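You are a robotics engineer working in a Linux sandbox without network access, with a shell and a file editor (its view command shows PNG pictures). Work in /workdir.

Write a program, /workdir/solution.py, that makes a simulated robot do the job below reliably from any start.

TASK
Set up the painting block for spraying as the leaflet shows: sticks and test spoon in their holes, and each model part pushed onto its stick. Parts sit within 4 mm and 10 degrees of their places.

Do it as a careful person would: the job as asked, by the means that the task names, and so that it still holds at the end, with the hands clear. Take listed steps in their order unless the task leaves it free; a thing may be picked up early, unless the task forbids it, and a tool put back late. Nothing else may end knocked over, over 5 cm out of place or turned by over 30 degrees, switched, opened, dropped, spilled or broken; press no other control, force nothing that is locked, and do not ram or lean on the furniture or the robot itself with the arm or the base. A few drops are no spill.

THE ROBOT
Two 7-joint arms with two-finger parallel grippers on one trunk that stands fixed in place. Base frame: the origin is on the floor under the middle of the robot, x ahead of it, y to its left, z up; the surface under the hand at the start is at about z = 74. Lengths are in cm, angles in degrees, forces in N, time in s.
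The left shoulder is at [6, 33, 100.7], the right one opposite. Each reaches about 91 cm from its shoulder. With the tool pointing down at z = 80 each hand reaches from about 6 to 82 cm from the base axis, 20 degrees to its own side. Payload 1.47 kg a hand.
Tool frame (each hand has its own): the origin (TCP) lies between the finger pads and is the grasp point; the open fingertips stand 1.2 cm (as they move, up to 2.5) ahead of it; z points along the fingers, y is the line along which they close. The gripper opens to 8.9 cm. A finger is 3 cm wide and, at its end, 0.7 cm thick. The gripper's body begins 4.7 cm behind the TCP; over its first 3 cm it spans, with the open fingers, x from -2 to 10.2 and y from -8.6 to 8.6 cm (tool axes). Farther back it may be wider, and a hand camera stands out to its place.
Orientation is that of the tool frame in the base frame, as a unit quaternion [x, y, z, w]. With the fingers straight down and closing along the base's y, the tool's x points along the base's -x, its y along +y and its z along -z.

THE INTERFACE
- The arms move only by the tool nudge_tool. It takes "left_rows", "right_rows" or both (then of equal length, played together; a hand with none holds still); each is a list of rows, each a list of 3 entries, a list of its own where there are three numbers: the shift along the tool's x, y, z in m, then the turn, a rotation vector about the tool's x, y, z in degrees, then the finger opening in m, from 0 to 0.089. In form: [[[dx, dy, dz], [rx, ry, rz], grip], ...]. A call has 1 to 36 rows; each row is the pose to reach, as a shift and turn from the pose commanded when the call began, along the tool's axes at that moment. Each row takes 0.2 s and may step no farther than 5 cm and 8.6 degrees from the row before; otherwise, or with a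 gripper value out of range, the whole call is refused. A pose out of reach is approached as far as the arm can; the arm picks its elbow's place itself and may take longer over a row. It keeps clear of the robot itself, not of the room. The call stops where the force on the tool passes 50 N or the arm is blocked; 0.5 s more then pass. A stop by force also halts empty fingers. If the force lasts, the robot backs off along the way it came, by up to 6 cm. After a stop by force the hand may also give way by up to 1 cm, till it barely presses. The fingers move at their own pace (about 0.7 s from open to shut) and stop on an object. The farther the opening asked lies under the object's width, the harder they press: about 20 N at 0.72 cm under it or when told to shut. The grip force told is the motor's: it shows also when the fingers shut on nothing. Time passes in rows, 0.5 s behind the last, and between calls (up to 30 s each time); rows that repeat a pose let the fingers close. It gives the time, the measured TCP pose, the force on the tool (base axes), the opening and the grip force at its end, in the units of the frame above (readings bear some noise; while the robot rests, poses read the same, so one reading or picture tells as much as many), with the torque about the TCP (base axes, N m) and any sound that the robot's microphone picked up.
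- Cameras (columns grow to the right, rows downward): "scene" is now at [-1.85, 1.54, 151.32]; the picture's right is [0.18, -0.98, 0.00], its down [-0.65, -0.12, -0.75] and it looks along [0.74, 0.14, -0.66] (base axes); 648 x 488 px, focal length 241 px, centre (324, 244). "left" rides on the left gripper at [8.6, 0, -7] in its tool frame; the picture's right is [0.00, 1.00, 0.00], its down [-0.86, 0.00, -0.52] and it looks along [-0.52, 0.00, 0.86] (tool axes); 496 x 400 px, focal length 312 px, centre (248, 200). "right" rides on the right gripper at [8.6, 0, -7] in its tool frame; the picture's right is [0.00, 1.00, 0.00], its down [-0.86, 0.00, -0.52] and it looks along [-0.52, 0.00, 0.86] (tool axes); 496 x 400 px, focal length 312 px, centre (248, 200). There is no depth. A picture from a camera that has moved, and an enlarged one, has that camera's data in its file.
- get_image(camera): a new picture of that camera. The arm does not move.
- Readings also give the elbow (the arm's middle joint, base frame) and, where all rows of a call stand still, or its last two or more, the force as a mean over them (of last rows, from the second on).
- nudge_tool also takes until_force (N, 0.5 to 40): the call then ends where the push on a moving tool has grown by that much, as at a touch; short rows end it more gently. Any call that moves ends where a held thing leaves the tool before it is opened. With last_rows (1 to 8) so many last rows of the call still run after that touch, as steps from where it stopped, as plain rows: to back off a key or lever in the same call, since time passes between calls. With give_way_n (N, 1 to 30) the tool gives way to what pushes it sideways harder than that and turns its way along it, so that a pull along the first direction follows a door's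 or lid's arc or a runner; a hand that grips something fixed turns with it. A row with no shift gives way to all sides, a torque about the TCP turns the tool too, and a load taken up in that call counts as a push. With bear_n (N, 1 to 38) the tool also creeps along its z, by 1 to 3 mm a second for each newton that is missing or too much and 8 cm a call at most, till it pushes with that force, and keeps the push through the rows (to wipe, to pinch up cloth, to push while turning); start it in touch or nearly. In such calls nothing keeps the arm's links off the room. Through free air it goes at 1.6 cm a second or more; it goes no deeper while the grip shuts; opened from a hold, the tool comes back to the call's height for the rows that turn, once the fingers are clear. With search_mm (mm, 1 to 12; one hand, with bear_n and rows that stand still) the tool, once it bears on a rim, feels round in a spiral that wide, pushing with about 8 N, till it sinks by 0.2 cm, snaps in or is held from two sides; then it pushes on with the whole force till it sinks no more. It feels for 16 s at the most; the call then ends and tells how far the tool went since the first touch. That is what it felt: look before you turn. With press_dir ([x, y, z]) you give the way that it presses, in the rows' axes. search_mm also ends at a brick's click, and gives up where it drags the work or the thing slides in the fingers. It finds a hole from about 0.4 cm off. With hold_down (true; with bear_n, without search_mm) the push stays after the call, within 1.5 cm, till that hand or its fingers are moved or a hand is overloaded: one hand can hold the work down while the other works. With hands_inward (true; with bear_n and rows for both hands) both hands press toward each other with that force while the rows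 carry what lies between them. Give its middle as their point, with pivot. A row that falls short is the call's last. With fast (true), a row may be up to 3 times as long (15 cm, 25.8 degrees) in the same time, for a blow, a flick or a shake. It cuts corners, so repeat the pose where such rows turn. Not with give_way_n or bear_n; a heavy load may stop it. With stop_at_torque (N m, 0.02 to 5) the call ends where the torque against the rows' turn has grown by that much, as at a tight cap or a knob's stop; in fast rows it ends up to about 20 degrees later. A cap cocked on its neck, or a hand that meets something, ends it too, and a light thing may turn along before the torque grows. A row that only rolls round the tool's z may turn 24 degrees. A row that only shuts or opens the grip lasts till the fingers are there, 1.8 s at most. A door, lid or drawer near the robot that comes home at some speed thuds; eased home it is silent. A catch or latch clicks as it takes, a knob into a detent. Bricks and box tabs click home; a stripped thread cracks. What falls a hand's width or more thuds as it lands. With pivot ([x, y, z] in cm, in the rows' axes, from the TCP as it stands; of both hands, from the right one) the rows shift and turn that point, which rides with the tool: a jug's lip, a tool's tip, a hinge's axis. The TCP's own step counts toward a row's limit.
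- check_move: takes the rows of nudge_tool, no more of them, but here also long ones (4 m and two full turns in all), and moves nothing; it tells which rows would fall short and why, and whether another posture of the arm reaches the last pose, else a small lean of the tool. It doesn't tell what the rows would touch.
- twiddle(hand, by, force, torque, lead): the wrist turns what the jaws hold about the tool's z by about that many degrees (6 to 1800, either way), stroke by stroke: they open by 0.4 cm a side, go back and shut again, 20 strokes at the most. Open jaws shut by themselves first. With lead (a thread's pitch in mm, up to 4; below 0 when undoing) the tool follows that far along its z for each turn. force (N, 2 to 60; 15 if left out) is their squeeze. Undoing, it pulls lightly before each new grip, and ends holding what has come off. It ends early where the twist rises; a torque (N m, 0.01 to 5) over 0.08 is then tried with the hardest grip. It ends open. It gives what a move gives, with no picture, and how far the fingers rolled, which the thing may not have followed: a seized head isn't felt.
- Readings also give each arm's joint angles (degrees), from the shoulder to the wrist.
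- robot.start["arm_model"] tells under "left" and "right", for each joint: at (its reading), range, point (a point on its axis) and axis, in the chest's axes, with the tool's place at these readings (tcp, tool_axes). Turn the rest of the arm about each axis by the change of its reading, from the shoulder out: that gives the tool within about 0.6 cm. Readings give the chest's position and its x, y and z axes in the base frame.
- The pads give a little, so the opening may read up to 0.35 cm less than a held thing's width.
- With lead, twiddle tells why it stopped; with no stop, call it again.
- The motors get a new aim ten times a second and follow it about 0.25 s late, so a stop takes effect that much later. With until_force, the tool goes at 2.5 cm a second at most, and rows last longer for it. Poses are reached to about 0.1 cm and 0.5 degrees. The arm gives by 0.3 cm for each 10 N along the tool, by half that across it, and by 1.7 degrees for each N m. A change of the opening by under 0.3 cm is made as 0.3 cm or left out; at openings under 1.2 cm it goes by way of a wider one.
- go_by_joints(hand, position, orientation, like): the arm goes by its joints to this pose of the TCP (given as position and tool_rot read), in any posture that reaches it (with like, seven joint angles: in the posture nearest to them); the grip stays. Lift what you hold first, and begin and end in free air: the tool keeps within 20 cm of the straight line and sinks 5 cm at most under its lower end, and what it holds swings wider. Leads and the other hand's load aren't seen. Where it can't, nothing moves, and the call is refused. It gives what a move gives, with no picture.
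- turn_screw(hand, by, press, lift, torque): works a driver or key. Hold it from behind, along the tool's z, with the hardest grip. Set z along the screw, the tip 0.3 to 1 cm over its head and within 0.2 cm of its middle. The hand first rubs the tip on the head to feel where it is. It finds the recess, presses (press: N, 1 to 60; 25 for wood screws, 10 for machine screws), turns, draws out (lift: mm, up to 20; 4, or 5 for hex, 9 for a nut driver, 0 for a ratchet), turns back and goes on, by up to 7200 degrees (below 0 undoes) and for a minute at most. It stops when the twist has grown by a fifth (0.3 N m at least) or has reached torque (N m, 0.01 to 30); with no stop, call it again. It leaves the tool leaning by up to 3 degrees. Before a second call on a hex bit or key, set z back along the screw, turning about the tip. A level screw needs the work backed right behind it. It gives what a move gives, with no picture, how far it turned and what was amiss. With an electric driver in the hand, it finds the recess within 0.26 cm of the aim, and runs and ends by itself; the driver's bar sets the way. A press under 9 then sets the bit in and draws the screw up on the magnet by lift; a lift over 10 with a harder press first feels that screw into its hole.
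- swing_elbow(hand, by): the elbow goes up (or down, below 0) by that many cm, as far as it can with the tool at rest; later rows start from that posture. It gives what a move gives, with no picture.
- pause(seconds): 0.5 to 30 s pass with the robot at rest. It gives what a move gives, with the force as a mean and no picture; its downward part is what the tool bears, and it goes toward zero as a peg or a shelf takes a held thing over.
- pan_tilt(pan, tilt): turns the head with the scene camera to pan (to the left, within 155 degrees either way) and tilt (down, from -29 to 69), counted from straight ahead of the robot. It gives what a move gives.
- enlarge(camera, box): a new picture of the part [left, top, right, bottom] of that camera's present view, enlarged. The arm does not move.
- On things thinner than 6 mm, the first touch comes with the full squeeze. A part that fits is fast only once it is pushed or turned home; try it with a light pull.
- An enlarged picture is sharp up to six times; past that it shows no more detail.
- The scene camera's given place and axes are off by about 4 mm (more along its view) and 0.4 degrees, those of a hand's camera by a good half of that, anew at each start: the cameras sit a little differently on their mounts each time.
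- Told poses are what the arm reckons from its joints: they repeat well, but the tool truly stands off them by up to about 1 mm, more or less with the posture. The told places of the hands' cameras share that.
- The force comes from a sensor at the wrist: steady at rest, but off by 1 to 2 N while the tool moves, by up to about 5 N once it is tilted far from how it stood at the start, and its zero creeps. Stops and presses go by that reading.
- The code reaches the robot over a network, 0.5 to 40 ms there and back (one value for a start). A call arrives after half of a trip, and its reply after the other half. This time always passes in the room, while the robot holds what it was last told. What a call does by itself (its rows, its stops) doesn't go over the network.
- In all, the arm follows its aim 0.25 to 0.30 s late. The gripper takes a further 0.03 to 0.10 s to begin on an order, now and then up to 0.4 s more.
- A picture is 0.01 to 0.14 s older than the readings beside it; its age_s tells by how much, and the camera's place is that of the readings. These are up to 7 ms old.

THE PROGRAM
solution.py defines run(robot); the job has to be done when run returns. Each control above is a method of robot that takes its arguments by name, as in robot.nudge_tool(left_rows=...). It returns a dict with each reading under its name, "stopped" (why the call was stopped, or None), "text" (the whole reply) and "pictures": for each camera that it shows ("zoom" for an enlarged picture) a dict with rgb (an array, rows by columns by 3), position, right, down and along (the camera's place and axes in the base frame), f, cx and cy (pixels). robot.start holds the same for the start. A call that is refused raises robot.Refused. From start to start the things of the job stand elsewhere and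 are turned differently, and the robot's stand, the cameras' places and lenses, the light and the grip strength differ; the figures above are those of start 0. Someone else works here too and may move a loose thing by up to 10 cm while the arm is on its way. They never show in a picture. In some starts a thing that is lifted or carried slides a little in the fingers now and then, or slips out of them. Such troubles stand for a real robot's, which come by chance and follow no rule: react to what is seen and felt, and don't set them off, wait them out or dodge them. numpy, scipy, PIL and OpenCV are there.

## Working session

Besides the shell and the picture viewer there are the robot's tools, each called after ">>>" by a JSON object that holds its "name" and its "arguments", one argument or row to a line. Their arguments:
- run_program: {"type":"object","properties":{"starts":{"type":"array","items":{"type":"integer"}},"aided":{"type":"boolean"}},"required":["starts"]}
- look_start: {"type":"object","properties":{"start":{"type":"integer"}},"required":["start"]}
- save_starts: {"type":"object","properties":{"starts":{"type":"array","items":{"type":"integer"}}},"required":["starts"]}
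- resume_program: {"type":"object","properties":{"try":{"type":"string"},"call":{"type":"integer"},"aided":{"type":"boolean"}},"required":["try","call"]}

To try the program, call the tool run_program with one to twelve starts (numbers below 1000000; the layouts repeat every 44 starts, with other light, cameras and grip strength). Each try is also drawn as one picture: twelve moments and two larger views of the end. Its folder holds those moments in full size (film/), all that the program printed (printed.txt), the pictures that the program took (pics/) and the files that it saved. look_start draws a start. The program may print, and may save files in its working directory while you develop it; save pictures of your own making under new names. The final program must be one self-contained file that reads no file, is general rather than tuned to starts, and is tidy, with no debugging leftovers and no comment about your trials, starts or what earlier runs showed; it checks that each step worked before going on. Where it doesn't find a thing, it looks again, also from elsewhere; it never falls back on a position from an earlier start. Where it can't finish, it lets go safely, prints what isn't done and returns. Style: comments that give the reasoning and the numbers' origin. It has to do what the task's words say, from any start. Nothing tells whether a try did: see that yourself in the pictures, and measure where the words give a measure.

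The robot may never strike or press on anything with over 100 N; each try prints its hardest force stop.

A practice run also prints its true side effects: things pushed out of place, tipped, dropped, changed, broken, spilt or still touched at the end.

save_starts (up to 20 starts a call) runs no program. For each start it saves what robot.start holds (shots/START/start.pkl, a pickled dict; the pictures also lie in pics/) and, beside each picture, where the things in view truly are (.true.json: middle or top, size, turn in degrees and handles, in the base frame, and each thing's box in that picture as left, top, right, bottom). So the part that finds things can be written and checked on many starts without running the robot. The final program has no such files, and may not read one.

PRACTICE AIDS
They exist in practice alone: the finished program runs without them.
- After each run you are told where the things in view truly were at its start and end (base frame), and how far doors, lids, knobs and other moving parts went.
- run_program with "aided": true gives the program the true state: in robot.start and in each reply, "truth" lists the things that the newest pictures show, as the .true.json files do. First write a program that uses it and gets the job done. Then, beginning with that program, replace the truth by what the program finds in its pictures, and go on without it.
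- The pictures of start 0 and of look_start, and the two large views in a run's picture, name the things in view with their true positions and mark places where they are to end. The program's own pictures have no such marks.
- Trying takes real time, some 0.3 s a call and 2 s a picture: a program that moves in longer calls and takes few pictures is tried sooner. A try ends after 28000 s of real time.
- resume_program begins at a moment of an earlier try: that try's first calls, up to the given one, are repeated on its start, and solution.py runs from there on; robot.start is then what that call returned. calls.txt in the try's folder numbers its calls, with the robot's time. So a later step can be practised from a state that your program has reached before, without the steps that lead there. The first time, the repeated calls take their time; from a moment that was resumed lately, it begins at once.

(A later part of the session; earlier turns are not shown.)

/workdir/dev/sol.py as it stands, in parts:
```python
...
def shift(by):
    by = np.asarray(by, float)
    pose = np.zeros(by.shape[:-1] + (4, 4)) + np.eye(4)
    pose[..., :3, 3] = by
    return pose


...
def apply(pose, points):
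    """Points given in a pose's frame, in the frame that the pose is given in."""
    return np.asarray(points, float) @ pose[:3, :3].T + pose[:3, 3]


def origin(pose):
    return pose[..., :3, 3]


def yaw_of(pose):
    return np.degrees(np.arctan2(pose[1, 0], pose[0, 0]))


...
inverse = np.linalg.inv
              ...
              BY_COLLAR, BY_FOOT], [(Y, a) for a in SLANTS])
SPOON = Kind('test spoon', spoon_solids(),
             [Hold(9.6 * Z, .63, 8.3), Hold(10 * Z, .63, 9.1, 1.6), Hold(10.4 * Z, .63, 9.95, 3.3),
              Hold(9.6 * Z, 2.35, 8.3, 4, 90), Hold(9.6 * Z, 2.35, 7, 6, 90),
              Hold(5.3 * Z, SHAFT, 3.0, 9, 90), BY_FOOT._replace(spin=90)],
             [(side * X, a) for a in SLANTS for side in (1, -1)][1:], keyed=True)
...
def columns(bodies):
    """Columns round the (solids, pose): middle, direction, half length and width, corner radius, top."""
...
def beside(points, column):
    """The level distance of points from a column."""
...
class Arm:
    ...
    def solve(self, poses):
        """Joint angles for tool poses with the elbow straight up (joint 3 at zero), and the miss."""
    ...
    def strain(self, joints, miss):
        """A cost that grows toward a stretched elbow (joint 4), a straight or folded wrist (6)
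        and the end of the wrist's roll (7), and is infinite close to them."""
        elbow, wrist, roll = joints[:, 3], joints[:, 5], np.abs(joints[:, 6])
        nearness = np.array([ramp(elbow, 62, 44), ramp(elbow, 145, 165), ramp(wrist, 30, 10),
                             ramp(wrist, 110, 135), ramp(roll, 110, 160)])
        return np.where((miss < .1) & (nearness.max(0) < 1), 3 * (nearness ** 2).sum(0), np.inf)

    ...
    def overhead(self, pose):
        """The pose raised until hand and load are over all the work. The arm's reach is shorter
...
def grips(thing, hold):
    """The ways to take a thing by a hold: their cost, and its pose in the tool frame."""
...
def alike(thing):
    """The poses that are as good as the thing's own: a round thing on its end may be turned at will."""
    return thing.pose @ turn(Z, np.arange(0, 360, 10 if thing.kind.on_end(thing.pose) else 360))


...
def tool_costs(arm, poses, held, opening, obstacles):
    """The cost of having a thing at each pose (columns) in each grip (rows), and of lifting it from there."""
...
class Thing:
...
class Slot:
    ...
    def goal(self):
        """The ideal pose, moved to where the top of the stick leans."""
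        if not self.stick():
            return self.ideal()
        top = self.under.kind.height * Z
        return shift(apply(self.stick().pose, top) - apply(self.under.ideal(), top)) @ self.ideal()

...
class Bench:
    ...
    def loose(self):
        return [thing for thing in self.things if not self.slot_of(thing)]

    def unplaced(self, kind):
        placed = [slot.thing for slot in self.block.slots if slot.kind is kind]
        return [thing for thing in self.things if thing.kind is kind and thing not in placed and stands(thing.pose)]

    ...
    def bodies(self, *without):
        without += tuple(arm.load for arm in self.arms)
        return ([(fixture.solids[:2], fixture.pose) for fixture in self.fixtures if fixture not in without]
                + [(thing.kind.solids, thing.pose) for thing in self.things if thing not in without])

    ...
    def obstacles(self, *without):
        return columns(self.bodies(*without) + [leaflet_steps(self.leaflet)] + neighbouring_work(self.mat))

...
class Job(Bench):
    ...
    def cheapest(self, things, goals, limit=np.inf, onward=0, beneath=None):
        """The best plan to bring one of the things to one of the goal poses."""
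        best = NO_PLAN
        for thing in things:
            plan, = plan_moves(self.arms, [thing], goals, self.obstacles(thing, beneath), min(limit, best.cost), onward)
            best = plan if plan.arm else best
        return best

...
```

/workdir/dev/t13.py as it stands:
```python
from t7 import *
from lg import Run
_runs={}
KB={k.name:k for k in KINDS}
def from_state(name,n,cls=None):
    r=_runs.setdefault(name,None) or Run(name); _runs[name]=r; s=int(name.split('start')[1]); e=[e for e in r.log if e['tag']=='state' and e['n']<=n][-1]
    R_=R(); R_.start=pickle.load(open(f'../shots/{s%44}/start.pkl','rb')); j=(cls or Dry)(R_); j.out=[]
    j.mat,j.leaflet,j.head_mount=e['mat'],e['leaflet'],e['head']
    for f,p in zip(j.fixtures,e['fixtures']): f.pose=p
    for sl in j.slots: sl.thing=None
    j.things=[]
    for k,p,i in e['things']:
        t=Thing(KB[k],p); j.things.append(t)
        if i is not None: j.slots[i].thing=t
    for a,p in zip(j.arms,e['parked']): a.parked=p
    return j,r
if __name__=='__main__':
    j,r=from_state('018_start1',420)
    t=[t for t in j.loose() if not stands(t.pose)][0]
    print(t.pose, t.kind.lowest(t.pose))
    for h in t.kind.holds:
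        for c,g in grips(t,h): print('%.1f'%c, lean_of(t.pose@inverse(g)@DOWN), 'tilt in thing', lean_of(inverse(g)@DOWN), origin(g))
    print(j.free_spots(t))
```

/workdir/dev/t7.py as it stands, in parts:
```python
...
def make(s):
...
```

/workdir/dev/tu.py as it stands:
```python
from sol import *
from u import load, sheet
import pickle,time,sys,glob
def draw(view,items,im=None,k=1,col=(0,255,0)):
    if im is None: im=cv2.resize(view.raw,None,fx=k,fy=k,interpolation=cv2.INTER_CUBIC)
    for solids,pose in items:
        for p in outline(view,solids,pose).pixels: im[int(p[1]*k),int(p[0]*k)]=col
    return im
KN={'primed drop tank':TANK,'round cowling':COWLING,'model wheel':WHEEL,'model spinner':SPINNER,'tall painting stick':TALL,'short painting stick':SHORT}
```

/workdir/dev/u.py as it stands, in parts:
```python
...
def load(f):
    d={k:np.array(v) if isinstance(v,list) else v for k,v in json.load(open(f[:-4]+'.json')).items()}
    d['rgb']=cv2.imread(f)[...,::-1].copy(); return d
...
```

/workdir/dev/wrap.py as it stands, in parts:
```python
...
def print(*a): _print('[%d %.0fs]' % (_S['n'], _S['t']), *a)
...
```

```bash
cd /workdir/dev; cat > t31.py <<'EOF'
import pickle,sys,glob,numpy as np
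from scipy.spatial.transform import Rotation as Ro
np.set_printoptions(precision=2,suppress=True,linewidth=200)
def go(run,kinds):
    log=pickle.load(open(f'{run}/log.pkl','rb'))
    truth=[]; held=None; last=None; out=[]
    for e in log:
        if e['tag']=='pic':
            truth=e['truth']
            if held:
                ts=[t for t in truth if t['name']==held['name']]
                if ts:
                    P,R,tm=last
                    t=min(ts,key=lambda t:np.linalg.norm(np.array(t['centre'])-P))
                    d=R.T@(np.array(t['centre'])-P)-held['rel']
                    if np.linalg.norm(d)<3: held['seen'].append('%.0fs(%.2f,%.2f)t%d'%(tm-held['t'],d[0],d[2],t['tilt']))
        if e['tag']=='move' and e['name']=='nudge_tool':
            h=e['h']; r=e['r']; P=np.array(r[h+'_position']); R=Ro.from_quat(r[h+'_tool_rot']).as_matrix(); rows=e['kw'][h+'_rows']
            last=(P,R,r['time_s'])
            if rows[-1][2]==0 and not held and r[h+'_gripper_width']>.3 and truth:
                tip=P+1.5*R[:,2]
                t=min(truth,key=lambda t:np.linalg.norm((np.array(t['centre'])-tip)*[1,1,.3]))
                held=dict(name=t['name'],rel=R.T@(np.array(t['centre'])-P),t=r['time_s'],seen=[],n=e['n'],gf=r[h+'_gripper_force'])
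            elif held and (rows[-1][2]>0 or r[h+'_gripper_width']<.2):
                if any(k in held['name'] for k in kinds): print(run[-11:],held['n'],held['name'].split()[-1],held['gf'],*held['seen'],'DROP %.1f'%(r['time_s']-held['t']) if rows[-1][2]==0 else '')
                held=None
for run in sorted(glob.glob('../runs/022*')+glob.glob('../runs/018*')+glob.glob('../runs/017*')):
    try: go(run,sys.argv[1:])
    except Exception as ex: print(run,repr(ex))
EOF
python3 t31.py spinner
```

```text
/018_start1 161 spinner 27.7 
/018_start1 403 spinner 28.4 DROP 5.4
/018_start1 430 spinner 28.5 8s(0.02,-0.08)t1 8s(-0.00,-0.08)t1 8s(-0.00,-0.08)t1 12s(-0.08,-0.08)t1 12s(-0.08,-0.08)t1 
018_start10 283 spinner 27.6 
018_start10 492 spinner 27.6 8s(-0.01,0.02)t0 8s(-0.01,0.02)t0 8s(-0.01,0.02)t0 13s(-0.02,0.05)t0 13s(0.08,-0.04)t0 
018_start10 565 spinner 28.1 6s(-0.06,-0.05)t1 6s(-0.06,-0.05)t1 6s(-0.06,-0.05)t1 10s(-0.08,0.04)t1 10s(-0.08,0.04)t1 
018_start19 56 spinner 27.4 10s(-0.08,0.01)t0 
018_start19 406 spinner 27.9 10s(0.09,0.06)t1 10s(0.09,0.06)t1 10s(0.09,0.06)t1 16s(0.04,0.00)t1 16s(0.04,0.00)t1 
018_start19 458 spinner 27.8 5s(0.00,-0.06)t0 5s(0.00,-0.06)t0 5s(0.00,-0.06)t0 10s(-0.03,0.02)t0 10s(-0.03,0.02)t0 
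/018_start8 429 spinner 27.2 7s(-0.02,0.06)t0 7s(-0.01,0.06)t0 7s(-0.02,0.06)t0 12s(-0.03,-0.02)t1 12s(-0.03,-0.02)t0 
/018_start8 483 spinner 28.0 6s(-0.03,-0.01)t3 6s(-0.03,-0.01)t3 6s(-0.03,-0.01)t3 10s(-0.02,0.03)t0 10s(-0.02,0.03)t0 
022_start11 394 spinner 27.7 8s(0.06,-0.06)t0 8s(0.06,-0.06)t0 8s(0.06,-0.06)t0 15s(0.03,-0.00)t0 15s(0.03,-0.00)t0 
022_start11 447 spinner 28.1 6s(-0.01,0.06)t0 6s(-0.01,0.06)t0 6s(-0.09,0.13)t0 14s(0.02,0.02)t0 14s(-0.04,0.10)t0 
022_start14 213 spinner 27.7 
022_start14 389 spinner 27.9 9s(-0.04,-0.02)t0 9s(-0.04,-0.02)t0 9s(-0.04,-0.02)t0 13s(0.01,-0.06)t1 13s(0.01,-0.06)t1 
022_start14 440 spinner 28.5 7s(0.02,0.02)t0 7s(-0.08,0.01)t0 7s(-0.08,0.01)t0 11s(-0.04,-0.02)t1 11s(-0.04,-0.02)t1 
022_start15 533 spinner 27.8 8s(0.00,0.01)t0 8s(0.00,0.01)t0 8s(0.00,0.01)t0 12s(0.00,-0.04)t0 12s(0.00,-0.04)t0 
022_start15 585 spinner 27.6 DROP 5.2
022_start15 610 spinner 28.1 7s(-0.10,-0.02)t24 
022_start15 636 spinner 28.4 10s(0.02,0.03)t0 10s(0.02,0.03)t0 10s(0.02,-0.07)t0 15s(0.01,0.00)t1 15s(0.11,0.00)t1 
022_start16 390 spinner 28.1 12s(0.11,-0.03)t0 12s(0.01,-0.03)t0 12s(0.01,0.07)t0 18s(0.06,-0.01)t0 18s(0.06,-0.01)t0 
022_start16 472 spinner 28.8 12s(-0.10,-0.02)t1 12s(-0.11,-0.02)t1 12s(-0.10,-0.02)t1 18s(-0.02,-0.04)t1 18s(-0.02,-0.04)t1 
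022_start18 407 spinner 27.9 DROP 3.2
022_start18 431 spinner 27.6 8s(0.05,-0.08)t25 DROP 10.9
022_start18 458 spinner 28.3 DROP 5.5
022_start18 482 spinner 27.9 6s(-0.03,0.04)t108 
022_start18 507 spinner 27.7 8s(0.06,-0.15)t24 
022_start18 533 spinner 28.4 10s(-0.01,-0.05)t1 10s(-0.01,-0.05)t1 10s(-0.02,0.05)t1 15s(-0.01,-0.03)t2 15s(-0.01,-0.03)t2 
022_start18 587 spinner 27.8 8s(0.04,-0.02)t3 8s(0.04,-0.02)t3 8s(0.04,-0.02)t3 11s(-0.02,-0.01)t1 11s(-0.02,-0.01)t1 
/022_start2 433 spinner 23.9 8s(0.04,-0.01)t0 8s(0.04,-0.01)t0 8s(0.04,-0.01)t0 12s(0.00,0.00)t0 12s(0.01,-0.10)t0 
/022_start2 483 spinner 23.9 6s(-0.10,0.06)t0 6s(-0.10,0.06)t0 6s(-0.10,0.06)t0 10s(-0.06,-0.02)t1 10s(-0.06,0.08)t1 
/022_start4 409 spinner 28.1 6s(0.01,-0.02)t0 6s(0.01,-0.02)t0 6s(0.01,-0.02)t0 11s(-0.08,-0.02)t1 11s(-0.08,-0.02)t1 
/022_start4 459 spinner 27.8 6s(-0.04,0.02)t1 6s(-0.04,0.02)t1 6s(-0.04,0.02)t1 11s(-0.06,-0.02)t1 11s(-0.06,-0.02)t1 
/022_start9 484 spinner 24.3 12s(0.16,0.00)t0 12s(0.06,0.00)t0 12s(0.06,0.00)t0 18s(0.15,-0.04)t1 18s(0.15,0.06)t1 
/022_start9 539 spinner 24.3 DROP 4.3
/022_start9 564 spinner 23.7 8s(-0.13,0.01)t1 8s(-0.13,0.01)t1 8s(-0.13,0.01)t1 11s(-0.15,-0.01)t1 11s(-0.15,-0.01)t1 
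```

```bash
cd /workdir/dev; python3 t31.py spinner stick wheel cowling tank spoon > /tmp/all.txt; wc -l /tmp/all.txt; python3 - <<'EOF'
import re
for l in open('/tmp/all.txt'):
    m=re.findall(r'\((-?[\d.]+),(-?[\d.]+)\)',l)
    if 'DROP' in l or any(abs(float(a))>.22 or abs(float(b))>.22 for a,b in m):
        w=l.split(); u=[]
        for x in w:
            if x not in u: u.append(x)
        print(' '.join(u)[:170])
EOF
```

```text
240 /tmp/all.txt
/018_start1 403 spinner 28.4 DROP 5.4
/018_start8 127 stick 26.5 10s(0.24,-0.03)t3 14s(0.22,-0.10)t1 14s(0.22,-0.00)t1
022_start15 253 stick 27.0 9s(0.67,2.71)t2
022_start15 284 stick 27.2 9s(1.14,2.63)t2
022_start15 315 stick 26.6 9s(0.92,2.84)t2
022_start15 346 stick 26.9 10s(0.71,2.61)t2
022_start15 377 stick 26.7 9s(0.89,2.67)t2
022_start15 585 spinner 27.6 DROP 5.2
022_start18 407 spinner 27.9 DROP 3.2
022_start18 431 spinner 27.6 8s(0.05,-0.08)t25 DROP 10.9
022_start18 458 spinner 28.3 DROP 5.5
/022_start4 39 stick 26.9 11s(-0.29,-0.01)t0 16s(-0.18,0.01)t1
/022_start4 118 stick 26.6 7s(0.10,1.26)t0 11s(0.08,1.25)t3 20s(0.17,1.11)t1 25s(0.17,1.13)t1 25s(0.08,1.23)t1
/022_start4 358 stick 26.9 10s(-0.20,0.02)t1 14s(-0.24,-0.05)t1 14s(-0.22,0.05)t1
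/022_start9 137 tank 23.7 6s(0.00,-0.01)t4 10s(0.02,0.13)t1 10s(-0.06,-0.06)t1 20s(0.04,0.02)t3 24s(0.07,0.02)t1 24s(0.19,0.29)t1 34s(0.05,0.05)t3 34s(0.06,0.06)t3 39s(0.
/022_start9 350 stick 22.6 DROP 1.4
/022_start9 539 spinner 24.3 DROP 4.3
```

```bash
cd /workdir/dev; export OMP_NUM_THREADS=1; cat > t32.py <<'EOF'
from t13 import *
j,r=from_state('022_start15',243)
slot=[s for s in j.block.slots if s.kind is SPOON][0]
things=j.unplaced(SPOON); goals=alike(Thing(SPOON,slot.goal()))
p=j.cheapest(things,goals); print(p.cost,p.arm.side,p.hold,origin(p.pick),origin(p.place),p.place[:3,:3])
a=p.arm; a.load=things[0]; a.hold=p.hold; a.grip=inverse(p.pick)@things[0].pose; a.opening=0; a.width=.6
for nm,P in (('pick',p.pick),('place',p.place)):
    for h in (0,4,8,12,16):
        jt,m=a.solve((shift(h*Z)@P)[None]); print(nm,h,jt.round(0),m.round(2),a.strain(jt,m))
    o=a.overhead(P); jt,m=a.solve(o[None]); print('over',origin(o),jt.round(0),m,a.strain(jt,m))
print(r.log[0].keys()); print(j.robot.start['arm_model']['left']['range'])
j,r=from_state('022_start11',275)
print([str(s) for s in j.block.slots if s.thing])
slot=[s for s in j.block.slots if s.kind is SPOON][0]
things=j.unplaced(SPOON); goals=alike(Thing(SPOON,slot.goal())); print(things[0].pose,goals, j.leaflet[:3,3], j.mat)
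p=j.cheapest(things,goals); print(p.cost)
obs=j.obstacles(things[0])
for a in j.arms:
  for h in SPOON.holds:
    o=list(grips(things[0],h))
    if not o: continue
    c,held=map(np.array,zip(*o))
    pl=tool_costs(a,goals,held,h.width+1,obs)[:,0]; pk=tool_costs(a,alike(things[0]),held,h.width+.7,obs)[:,0]
    print(a.side,h.point[2],h.spin,len(o),'place',np.isfinite(pl).sum(),(c+pl).min().round(1),'pick',np.isfinite(pk).sum(),(c+pk).min().round(1),'both',(c+pl+pk).min())
EOF
python3 t32.py; grep -n "PICK" ../runs/022_start11/printed.txt | cut -c1-150
```

```text
11.26922023246418 left Hold(point=array([0. , 0. , 9.6]), width=2.35, floor=8.3, cost=4, spin=90) [62.25 33.72 85.58] [68.64 -1.31 85.77] [[ 0.98  0.    0.17]
 [ 0.   -1.    0.  ]
 [ 0.17 -0.   -0.98]]
pick 0 [[ -1.  19.   0. 115.   1.  36.  -4.]] [0.] [0.]
pick 4 [[ -1.  15.   0. 113.   1.  42.  -4.]] [0.] [0.]
pick 8 [[ -1.  12.   0. 110.   1.  48.  -4.]] [0.] [0.]
pick 12 [[ -1.  10.   0. 106.   1.  54.  -4.]] [0.] [0.]
pick 16 [[ -1.   9.   0. 101.   1.  60.  -4.]] [0.] [0.]
over [ 62.25  33.72 100.98] [[ -1.   9.   0. 102.   1.  59.  -4.]] [0.] [0.]
place 0 [[30. 50.  0. 64. -6. 58. 33.]] [0.] [0.]
place 4 [[30. 48.  0. 61. -6. 63. 33.]] [0.] [0.02]
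place 8 [[30. 47.  0. 55. -5. 69. 32.]] [0.] [0.43]
place 12 [[30. 48.  0. 47. -5. 76. 31.]] [0.] [2.16]
place 16 [[30. 56.  0. 27. -5. 89. 30.]] [0.01] [inf]
over [ 68.64  -1.31 100.81] [[30. 40.  0. 58. -6. 67. 32.]] [0.] [0.14]
dict_keys(['tag', 'n', 'name', 'h', 'kw', 'r', 'ex'])
[[-175.0, 175.0], [-116.0, 118.0], [-175.0, 175.0], [-3.0, 181.0], [-175.0, 175.0], [-95.0, 178.0], [-175.0, 175.0]]
['tall stick 1', 'tall stick 2', 'tall stick 3', 'tall stick 4', 'drop tank 1', 'cowling 1', 'drop tank 2', 'cowling 2']
[[-0.2   0.98  0.   71.52]
 [-0.98 -0.2   0.   36.97]
 [ 0.   -0.    1.   74.61]
 [ 0.    0.    0.    1.  ]] [[[ 0.91  0.42 -0.   83.27]
  [-0.42  0.91 -0.   13.  ]
  [ 0.    0.    1.   74.8 ]
  [ 0.    0.    0.    1.  ]]] [90.48 13.96 74.01] [69.9 15.8 74. ]
inf
right 9.6 0 84 place 0 inf pick 0 inf both inf
right 10.0 0 78 place 0 inf pick 0 inf both inf
right 10.4 0 70 place 0 inf pick 0 inf both inf
right 9.6 90 84 place 0 inf pick 0 inf both inf
right 9.6 90 96 place 0 inf pick 0 inf both inf
right 5.3 90 36 place 0 inf pick 0 inf both inf
left 9.6 0 84 place 0 inf pick 65 0.0 both inf
left 10.0 0 78 place 0 inf pick 58 1.6 both inf
left 10.4 0 70 place 0 inf pick 52 3.3 both inf
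left 9.6 90 84 place 0 inf pick 34 4.3 both inf
left 9.6 90 96 place 0 inf pick 38 6.3 both inf
left 5.3 90 36 place 0 inf pick 0 inf both inf
5:[30 69s] PICK tall stick [76.57 40.43 74.6 ] lean 0 left cost 0.9 tilt -10 w 0.6 -> ('block', 'tall stick 1') cpu 51
16:[57 141s] PICK tall stick [75.86 36.38 74.61] lean 0 left cost 0.5 tilt -10 w 0.6 -> ('block', 'tall stick 2') cpu 62
27:[82 182s] PICK tall stick [75.08 32.26 74.61] lean 0 left cost 0.2 tilt -10 w 0.6 -> ('block', 'tall stick 3') cpu 71
38:[107 219s] PICK tall stick [70.75 32.87 74.61] lean 0 left cost 1.1 tilt -20 w 0.6 -> ('block', 'tall stick 4') cpu 78
49:[132 258s] PICK drop tank [56.47 -7.05 74.  ] lean 0 left cost 0.0 tilt 0 w 2.3 -> ('block', 'drop tank 1') cpu 87
60:[157 296s] PICK cowling [64.88 -8.18 74.  ] lean 0 left cost 0.2 tilt -10 w 3.8 -> ('block', 'cowling 1') cpu 94
71:[181 334s] PICK drop tank [83.13  0.03 74.  ] lean 0 right cost 14.2 tilt -40 w 2.3 -> ('TABLE', array([56.9,  6.8, 74. ]), 0) cpu 108
77:[200 376s] PICK drop tank [56.98  6.79 74.  ] lean 0 left cost 3.1 tilt 10 w 2.3 -> ('block', 'drop tank 2') cpu 112
88:[227 419s] PICK cowling [ 61.86 -15.67  74.  ] lean 0 left cost 1.2 tilt -26 w 3.8 -> ('block', 'cowling 2') cpu 120
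99:[251 455s] PICK short stick [68.24 41.92 74.61] lean 0 left cost 1.5 tilt 5 w 0.6 -> ('block', 'short stick 1') cpu 136
110:[279 508s] PICK short stick [66.53 33.72 74.63] lean 0 left cost 0.8 tilt 16 w 0.6 -> ('block', 'short stick 2') cpu 146
121:[306 553s] PICK short stick [72.23 41.05 74.6 ] lean 0 left cost 1.9 tilt 5 w 0.6 -> ('block', 'short stick 3') cpu 156
132:[335 606s] PICK short stick [67.36 37.81 74.64] lean 0 left cost 4.5 tilt 40 w 0.6 -> ('block', 'short stick 4') cpu 167
143:[362 657s] PICK wheel [54.91 23.98 74.  ] lean 0 left cost 0.4 tilt 0 w 3.4 -> ('block', 'wheel 1') cpu 176
154:[387 695s] PICK spinner [ 73.69 -10.38  74.  ] lean 0 left cost 2.4 tilt -32 w 2.6 -> ('block', 'spinner 1') cpu 186
165:[413 737s] PICK wheel [73.03 -4.07 74.  ] lean 0 left cost 2.5 tilt -20 w 3.4 -> ('block', 'wheel 2') cpu 194
176:[438 774s] PICK spinner [84.88 -7.44 74.  ] lean 0 right cost 9.4 tilt -48 w 2.6 -> ('block', 'spinner 2') cpu 202
```

View /workdir/runs/022_start11/film.png

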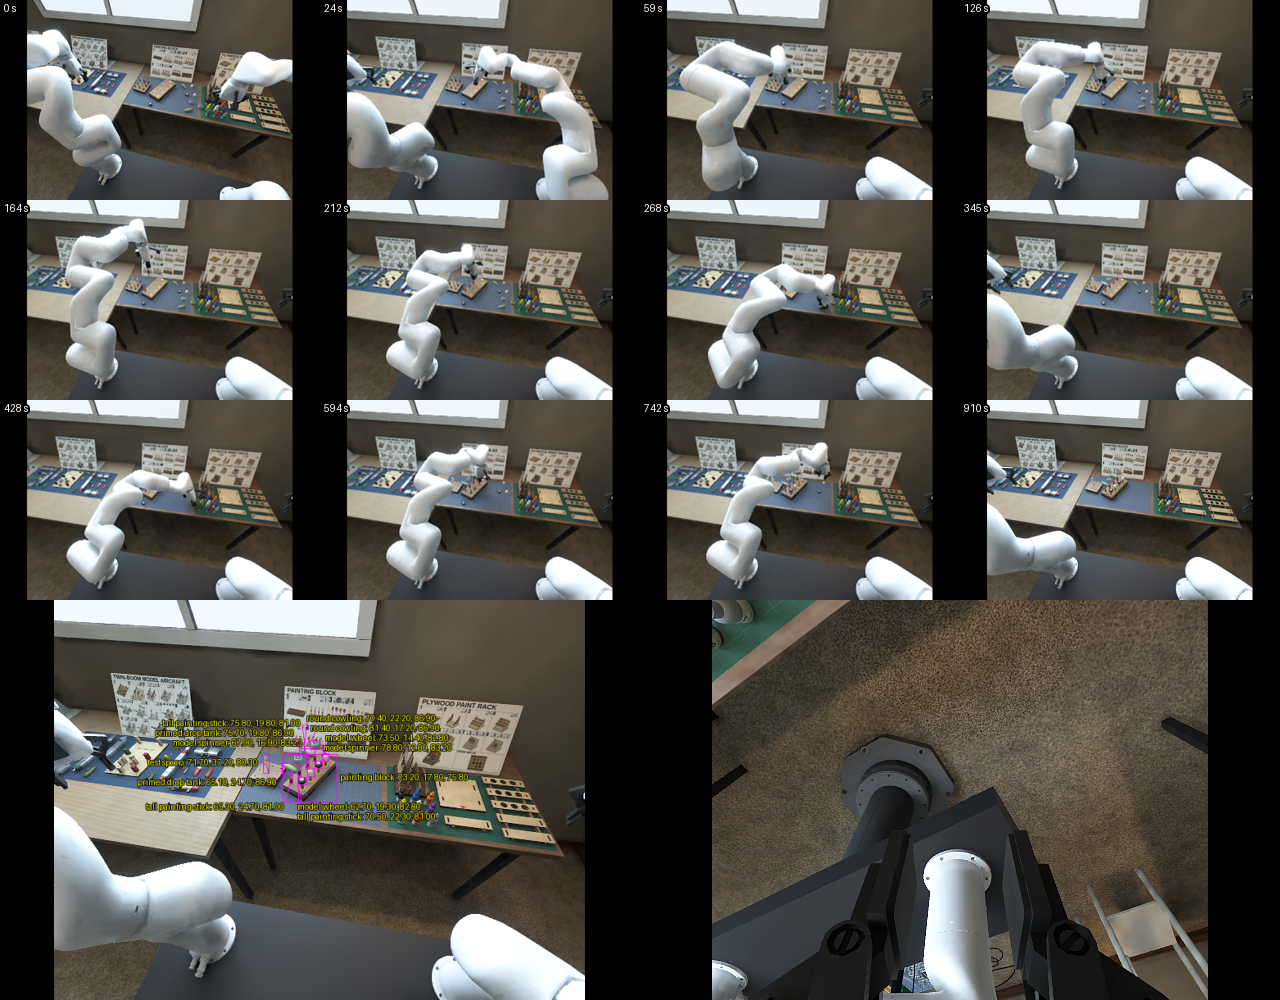

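```bash
cd /workdir/dev; export OMP_NUM_THREADS=1; cat > t33.py <<'EOF'
from t7 import *
L=[]
for s in range(20):
    j=make(s); m=j.mat
    parts=[t for t in j.loose()]
    gaps=[]
    for t in parts:
        gaps.append(min(beside(apply(t.pose,t.kind.points),c).min() for c in columns(j.bodies(t))))
    P=np.array([origin(t.pose)-m for t in parts])
    print(s,m[:2].round(1),'leaf',(origin(j.leaflet)-m)[:2].round(1),'blk',(origin(j.block.pose)-m)[:2].round(1),round(yaw_of(j.block.pose)),'st',(origin(j.stand.pose)-m)[:2].round(1),round(yaw_of(j.stand.pose)),P.min(0)[:2].round(0),P.max(0)[:2].round(0),np.sort(gaps)[:3].round(1))
    L.append(dict(mat=m,leaflet=j.leaflet,block=j.block.pose,stand=j.stand.pose,parts=[(t.kind.name,t.pose) for t in parts]))
pickle.dump(L,open('layouts.pkl','wb'))
EOF
python3 t33.py
```

```text
0 [59.5 21. ] leaf [18.5 -0.1] blk [ 5.  -0.8] 107 st [ 0.6 20.9] -86 [-12. -31.] [18.  9.] [2.4 4.6 4.9]
1 [61.1 15.6] leaf [23.6  0.6] blk [ 2.5 -4.6] -167 st [-11.4  21.4] -81 [-16. -29.] [20.  9.] [2.7 3.3 3.5]
2 [54.7 21.2] leaf [20.6  1.8] blk [ 4.1 -0.2] -90 st [ 0.9 20.6] -95 [-15. -30.] [15.  1.] [2.6 3.  3. ]
3 [59.7 13.8] leaf [20.7  1.1] blk [3.7 3.9] -90 st [-0.1 24.3] -90 [-14. -26.] [18.  4.] [2.9 2.9 2.9]
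4 [ 59.9 -25.6] leaf [22.1  0.1] blk [-6.5 41.1] -1 st [ 5.3 55.3] -87 [-13.   7.] [13. 34.] [3.1 3.2 4. ]
5 [70.5 20.4] leaf [19.8 -0.2] blk [ 4.5 -0.5] -87 st [-10.   17.7] -88 [-18. -26.] [ 9. -5.] [3.  3.  4.3]
6 [65.5  6.2] leaf [21.7 -0. ] blk [ 2.1 -2.2] -81 st [-11.9  21.1] -91 [-17. -29.] [25. 11.] [2.9 3.1 5.2]
7 [49.1 21.2] leaf [16.6  1.6] blk [ 4.7 -0.2] -90 st [-10.1  20.9] -92 [-12. -24.] [13.  2.] [1.3 2.9 3.1]
8 [59.9  7. ] leaf [21.   0.3] blk [10.7 -5.5] 93 st [ 3.9 18.4] -102 [-17. -30.] [22. 19.] [2.1 4.6 5.4]
9 [60.5  2.6] leaf [22.9  6. ] blk [3.9 4. ] 178 st [-6.9 27.9] -83 [-17. -13.] [11. 18.] [2.8 4.5 5.4]
10 [64.5  0.4] leaf [19.8  0.1] blk [4.  0.2] -85 st [-1.  23.2] -91 [-13. -23.] [16.  2.] [2.7 2.7 3.3]
11 [68.9 16.8] leaf [20.4 -1.9] blk [4.3 1. ] -25 st [ 2.7 20.3] -100 [-14. -32.] [16.  7.] [3.4 3.4 4.2]
12 [60.5 11.8] leaf [20.2  2. ] blk [-5.2 -0.2] 66 st [-1.8 21.6] -89 [-19. -32.] [16. -6.] [2.8 3.4 4.6]
13 [59.9 11.4] leaf [20.   0.2] blk [ 5.3 -0.5] -88 st [-2.9 20.4] -88 [-15. -31.] [14. -1.] [2.2 3.9 4.8]
14 [54.9 21.4] leaf [18.9  0.4] blk [ 3.9 -0.4] -90 st [ 8.3 20.9] -80 [-15. -32.] [ 1. 18.] [5.1 5.2 5.7]
15 [ 64.3 -15.6] leaf [21.2  5.5] blk [ 5.5 25.5] -90 st [-0.9 49. ] -93 [-13.  -4.] [25. 39.] [2.4 2.6 6. ]
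16 [65.7 10.8] leaf [22.7  1.3] blk [2.4 6.9] -176 st [ 0.4 21.3] -89 [-18. -28.] [ 8. -5.] [2.8 2.9 3. ]
17 [54.3 21. ] leaf [18.7 -4.7] blk [-0.4  3. ] 18 st [ 5.  22.4] -92 [-15. -32.] [ 14. -10.] [4.4 4.4 4.4]
18 [60.1  5.2] leaf [18.8 -1.4] blk [1.1 6.9] 5 st [ 4.3 22.1] -83 [-17. -23.] [12.  6.] [3.2 3.2 3.2]
19 [59.9 10.6] leaf [20.8  1.2] blk [ 1.1 -3.3] -101 st [-4.7 22.2] -90 [-15. -29.] [15.  7.] [4.1 4.2 5.3]
```

```bash
cd /workdir/runs; f(){ awk -v a=$2 -v b=$3 '{n=substr($1,2)+0; if(n>=a&&n<=b) print}' $1/printed.txt | grep -v "TRUE\|survey" | cut -c1-170; }; f 022_start9 129 175; echo; for s in 2 4 9 11 14 15 16 18; do echo -n "$s: "; grep inspect 022_start$s/printed.txt | sed -E 's/.*inspect (\w+ ?\w*) (True|False).*miss ([0-9.]+)/\1 \3/' | sed 's/drop tank/T/;s/cowling/C/;s/test spoon/Sp/;s/wheel/W/;s/spinner/S/' | tr '\n' ' '; echo; done
```

```text
[130 257s]   locate tall stick True 0.73 err [-0.03 -0.05  0.05] tilt 0.4/0 off [ 0.02  0.03 -0.  ]  miss 0.10
[130 257s] PICK drop tank [59.92 18.38 74.  ] lean 0 left cost 4.2 tilt 24 w 2.3 -> ('block', 'drop tank 1') cpu 87
[132 261s]   locate drop tank True 0.82 err [ 0.03 -0.02 -0.01] tilt 0.0/0 yaw 0.4
[135 264s]   locate drop tank True 0.76 err [ 0.02 -0.04 -0.04] tilt 0.0/0 yaw 0.5
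[141 274s]   fixture 0.56 block [64.32  6.51 73.99] 178.12 true [64.4, 6.6] 178.0
[142 274s]   locate tall stick True 0.77 err [-0.07 -0.01  0.05] tilt 1.7/2 off [ 0.11 -0.1   0.  ]  miss 0.36
[143 274s]   grip 0.69 w 2.37 d [ 0.03 -0.01  0.04] [-0.17 -0.01 -0.12] err [-0.06  0.01 -0.12] tilt 3.2/4 yaw 0.1
[146 278s]   locate tall stick True 0.82 err [-0.1   0.07  0.03] tilt 1.5/2 off [ 0.08 -0.01 -0.01]  miss 0.20
[147 278s]   grip 0.68 w 2.37 d [-0.14 -0.02  0.01] [-0.23 -0.43  0.01] err [-0.04 -0.08 -0.13] tilt 0.2/1 yaw 0.1
[149 285s]   touch True left [ 0.04 -0.05  2.32] F [-0.1  0.2  1.7] load z 87.23
[152 288s]   fixture 0.69 block [64.29  6.5  73.99] 178.13 true [64.4, 6.6] 178.0
[153 288s]   locate tall stick True 0.79 err [-0.08 -0.01  0.05] tilt 1.7/2 off [ 0.13 -0.09  0.  ]  miss 0.38
[154 288s]   grip 0.70 w 2.37 d [0.07 0.01 0.11] [-0.01  0.08  0.23] err [-0.04 -0.13 -0.09] tilt 2.5/3 yaw 0.0
[157 291s]   locate tall stick True 0.83 err [-0.11  0.09  0.03] tilt 1.6/2 off [ 0.1   0.02 -0.02]  miss 0.26
[158 291s]   grip 0.70 w 2.37 d [ 0.19 -0.07  0.26] [-0.27 -0.02 -0.2 ] err [-0.03 -0.09 -0.11] tilt 0.4/1 yaw 0.2
[160 299s]   touch True left [0.07 0.01 1.95] F [-0.1  0.2  1.3] load z 86.85
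[163 302s]   fixture 0.72 block [64.31  6.52 73.99] 178.06 true [64.4, 6.6] 178.0
[164 302s]   locate tall stick True 0.78 err [-0.07 -0.    0.04] tilt 1.7/2 off [ 0.13 -0.08 -0.  ]  miss 0.38
[165 302s]   grip 0.69 w 2.37 d [0.01 0.02 0.16] [-0.01  0.1   0.21] err [-0.11 -0.12 -0.11] tilt 2.9/3 yaw -0.0
[168 306s]   locate tall stick True 0.83 err [-0.06 -0.02  0.04] tilt 1.8/2 off [ 0.14 -0.1   0.  ]  miss 0.44
[169 306s]   grip 0.69 w 2.37 d [-0.03  0.01  0.  ] [-0.23 -0.14 -0.02] err [-0.07 -0.12 -0.17] tilt 0.3/1 yaw 0.1
[171 314s]   touch True left [-0.   -0.03  2.21] F [-0.1  0.1  1.6] load z 87.13
[174 316s]   fixture 0.74 block [64.31  6.51 73.99] 178.09 true [64.4, 6.6] 178.0
[175 316s]   locate tall stick True 0.77 err [-0.07 -0.02  0.05] tilt 1.8/2 off [ 0.13 -0.1   0.  ]  miss 0.40

2: T 0.63 C 0.64 T 0.58 C 0.67 Sp 0.27 W 0.35 S 0.18 W 0.66 S 0.27 
4: T 0.72 C 0.70 T 0.50 C 0.96 Sp 0.18 W 0.41 S 0.52 W 0.30 S 0.39 T 0.72 C 0.71 T 0.49 C 0.22 Sp 0.19 W 0.40 S 0.52 W 0.31 S 0.42 
9: T 0.65 C 0.52 T 0.74 C 0.36 Sp 0.22 W 0.36 S 0.19 W 0.36 S 0.40 
11: T 0.79 C 0.64 T 0.60 C 0.77 W 0.38 S 0.50 W 0.27 S 0.30 T 0.80 C 0.64 T 0.59 C 0.77 W 0.39 S 0.50 W 0.28 S 0.33 T 0.80 C 0.61 T 0.60 C 0.78 W 0.38 S 0.51 W 0.29 S 0.32 
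14: T 0.53 C 0.82 T 0.67 C 0.29 Sp 0.31 W 0.31 S 0.22 W 0.33 S 0.42 
15: T 0.61 C 0.87 T 0.60 C 0.88 W 0.37 S 0.45 W 0.40 S 0.49 T 0.59 C 0.51 T 0.69 C 0.26 Sp 0.26 W 0.36 S 0.44 W 0.40 S 0.51 
16: T 0.73 C 0.59 T 0.31 C 0.72 Sp 0.32 W 0.51 S 0.36 W 0.42 S 0.46 
18: T 0.80 C 0.31 T 0.82 C 0.51 Sp 0.24 W 0.43 S 0.59 W 0.36 S 0.45 
```

```bash
cd /workdir/runs; f(){ awk -v a=$2 -v b=$3 '{n=substr($1,2)+0; if(n>=a&&n<=b) print}' $1/printed.txt | grep -v "TRUE\|survey" | cut -c1-170; }; f 022_start9 176 192; echo; for s in 2 4 9 11 14 15 16 18; do echo -n "$s: "; grep -E "touch True left" 022_start$s/printed.txt | sed -E 's/^\[([0-9]+) .*left \[ *[-0-9.]+ +[-0-9.]+ +([-0-9.]+) *\].*/\1 \2/' | awk '$2>1.3{printf "%s:%s ", $1,$2}'; echo; done; cd ../dev; python3 lg.py 022_start9 143 146 147 158 169 179 180 187
```

```text
[176 316s]   grip 0.70 w 2.37 d [0.11 0.02 0.03] [-0.03  0.5   0.09] err [-0.05 -0.05 -0.11] tilt 3.2/4 yaw -0.0
[179 321s]   locate tall stick True 0.83 err [-0.07 -0.03  0.05] tilt 1.9/2 off [ 0.13 -0.11  0.01]  miss 0.42
[180 321s]   grip 0.69 w 2.37 d [-0.03 -0.07  0.05] [-0.17 -0.23 -0.03] err [-0.1  -0.03 -0.1 ] tilt 0.6/1 yaw -0.1
[182 330s]   touch True left [ 0.08 -0.05  0.76] F [-0.2  0.2  1.8] load z 85.69
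[183 332s]   touch False left [-0.07  0.02  0.  ] F [0.1 0.2 0.7] load z 85.69
[188 336s]   locate drop tank True 0.77 err [-0.1   0.   -0.07] tilt 3.3/3 yaw -0.1 off [-0.1   0.03  0.01] -0.2 miss 0.33
[188 336s] PICK cowling [ 53.14 -19.57  74.  ] lean 0 left cost 0.2 tilt -10 w 3.8 -> ('block', 'cowling 1') cpu 112
[192 346s]   locate cowling True 0.79 err [-18.67 -40.49   0.06] tilt 0.0/0

2: 172:2.38 183:2.34 
4: 129:4.73 
9: 149:2.32 160:1.95 171:2.21 
11: 
14: 
15: 99:3.68 
16: 
18: 513:1.51 
```

View /tmp/m.png

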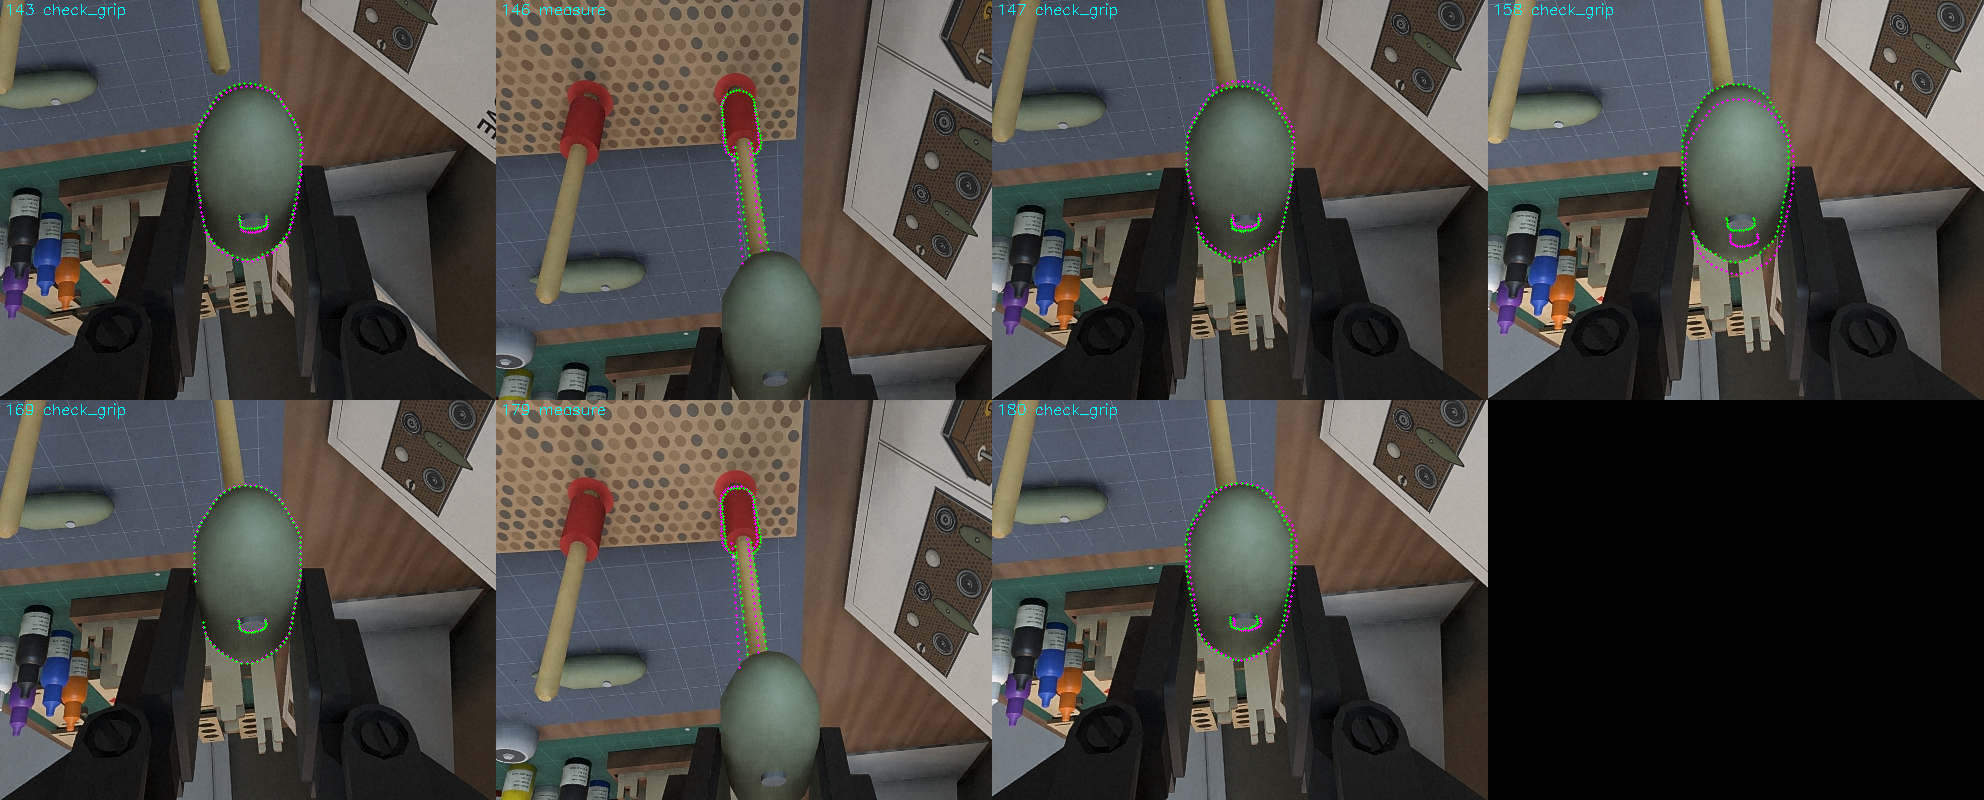

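```bash
cd /workdir/dev; grep -n "RELEASE_SLACK\|PICK_SLACKS" src/*.py | cut -c1-170; awk '/PICK test spoon/{c++} c>=2' ../runs/021_start3/printed.txt | grep -v TRUE | cut -c1-170 | head -24
```

```text
src/60_plan.py:5:PICK_SLACKS = ((1.4, 0), (.7, 4))  # how much wider than a thing the fingers open, and the cost of that
src/60_plan.py:6:RELEASE_SLACK = 1.0
src/60_plan.py:105:        picking = np.zeros((len(cost), len(sources), len(PICK_SLACKS)))
src/60_plan.py:110:                placing[able] += tool_costs(arm, goals, held[able], hold.width + RELEASE_SLACK, obstacles)
src/60_plan.py:113:                                           for slack, extra in PICK_SLACKS])
src/60_plan.py:119:                plans[i] = Plan(own.min(), arm, thing, hold, min(hold.width + PICK_SLACKS[slack][0], WIDE), pick, place)
src/80_job.py:103:            if np.isinf(arm.effort(tool(0)[None], arm.hold.width + RELEASE_SLACK, self.obstacles(stick), 0)):
src/80_job.py:154:        arm.set_fingers(arm.hold.width + RELEASE_SLACK)
src/80_job.py:281:            cost, = tool_costs(arm, goals, arm.grip[None], arm.hold.width + RELEASE_SLACK, self.obstacles())
[116 330s] PICK test spoon [55.08 22.39 74.35] lean 90 left cost 37.7 tilt -48 w 0.6 -> ('block', 'test spoon 1') cpu 295
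[120 368s]   locate test spoon True 0.83 
[123 371s]   locate test spoon True 0.84 
[129 387s]   fixture 0.85 block [63.43 17.64 74.01] -90.58 true [63.4, 17.7] -90.0
[130 387s]   grip 0.51 w 0.59 d [ 0.11 -0.12 -0.04] [ 0.13  1.97 -0.19] 
[133 391s]   hole 0.86 [63.33 17.64 74.01]
[134 391s]   grip 0.61 w 0.59 d [-0.03 -0.02  0.05] [ 0.41 -0.11 -0.39] 
[136 401s]   touch True left [ 0.12 -0.06  0.75] F [-1.4  0.2  1.3] load z 74.77
[137 402s]   touch False left [0.01 0.02 0.02] F [ 0.9 -1.   0.2] load z 74.77
[142 409s]   locate test spoon True 0.55  off [0.07 0.12 0.02] -1.3 miss 0.35
[144 430s] Not in place: tall stick 1, tall stick 2, tall stick 3, tall stick 4, drop tank 1, cowling 1, drop tank 2, cowling 2, short stick 1, short stick 2, short stick
                                                                                                                                                                          
real 799 cpu 314 calls 144 pics 42
```

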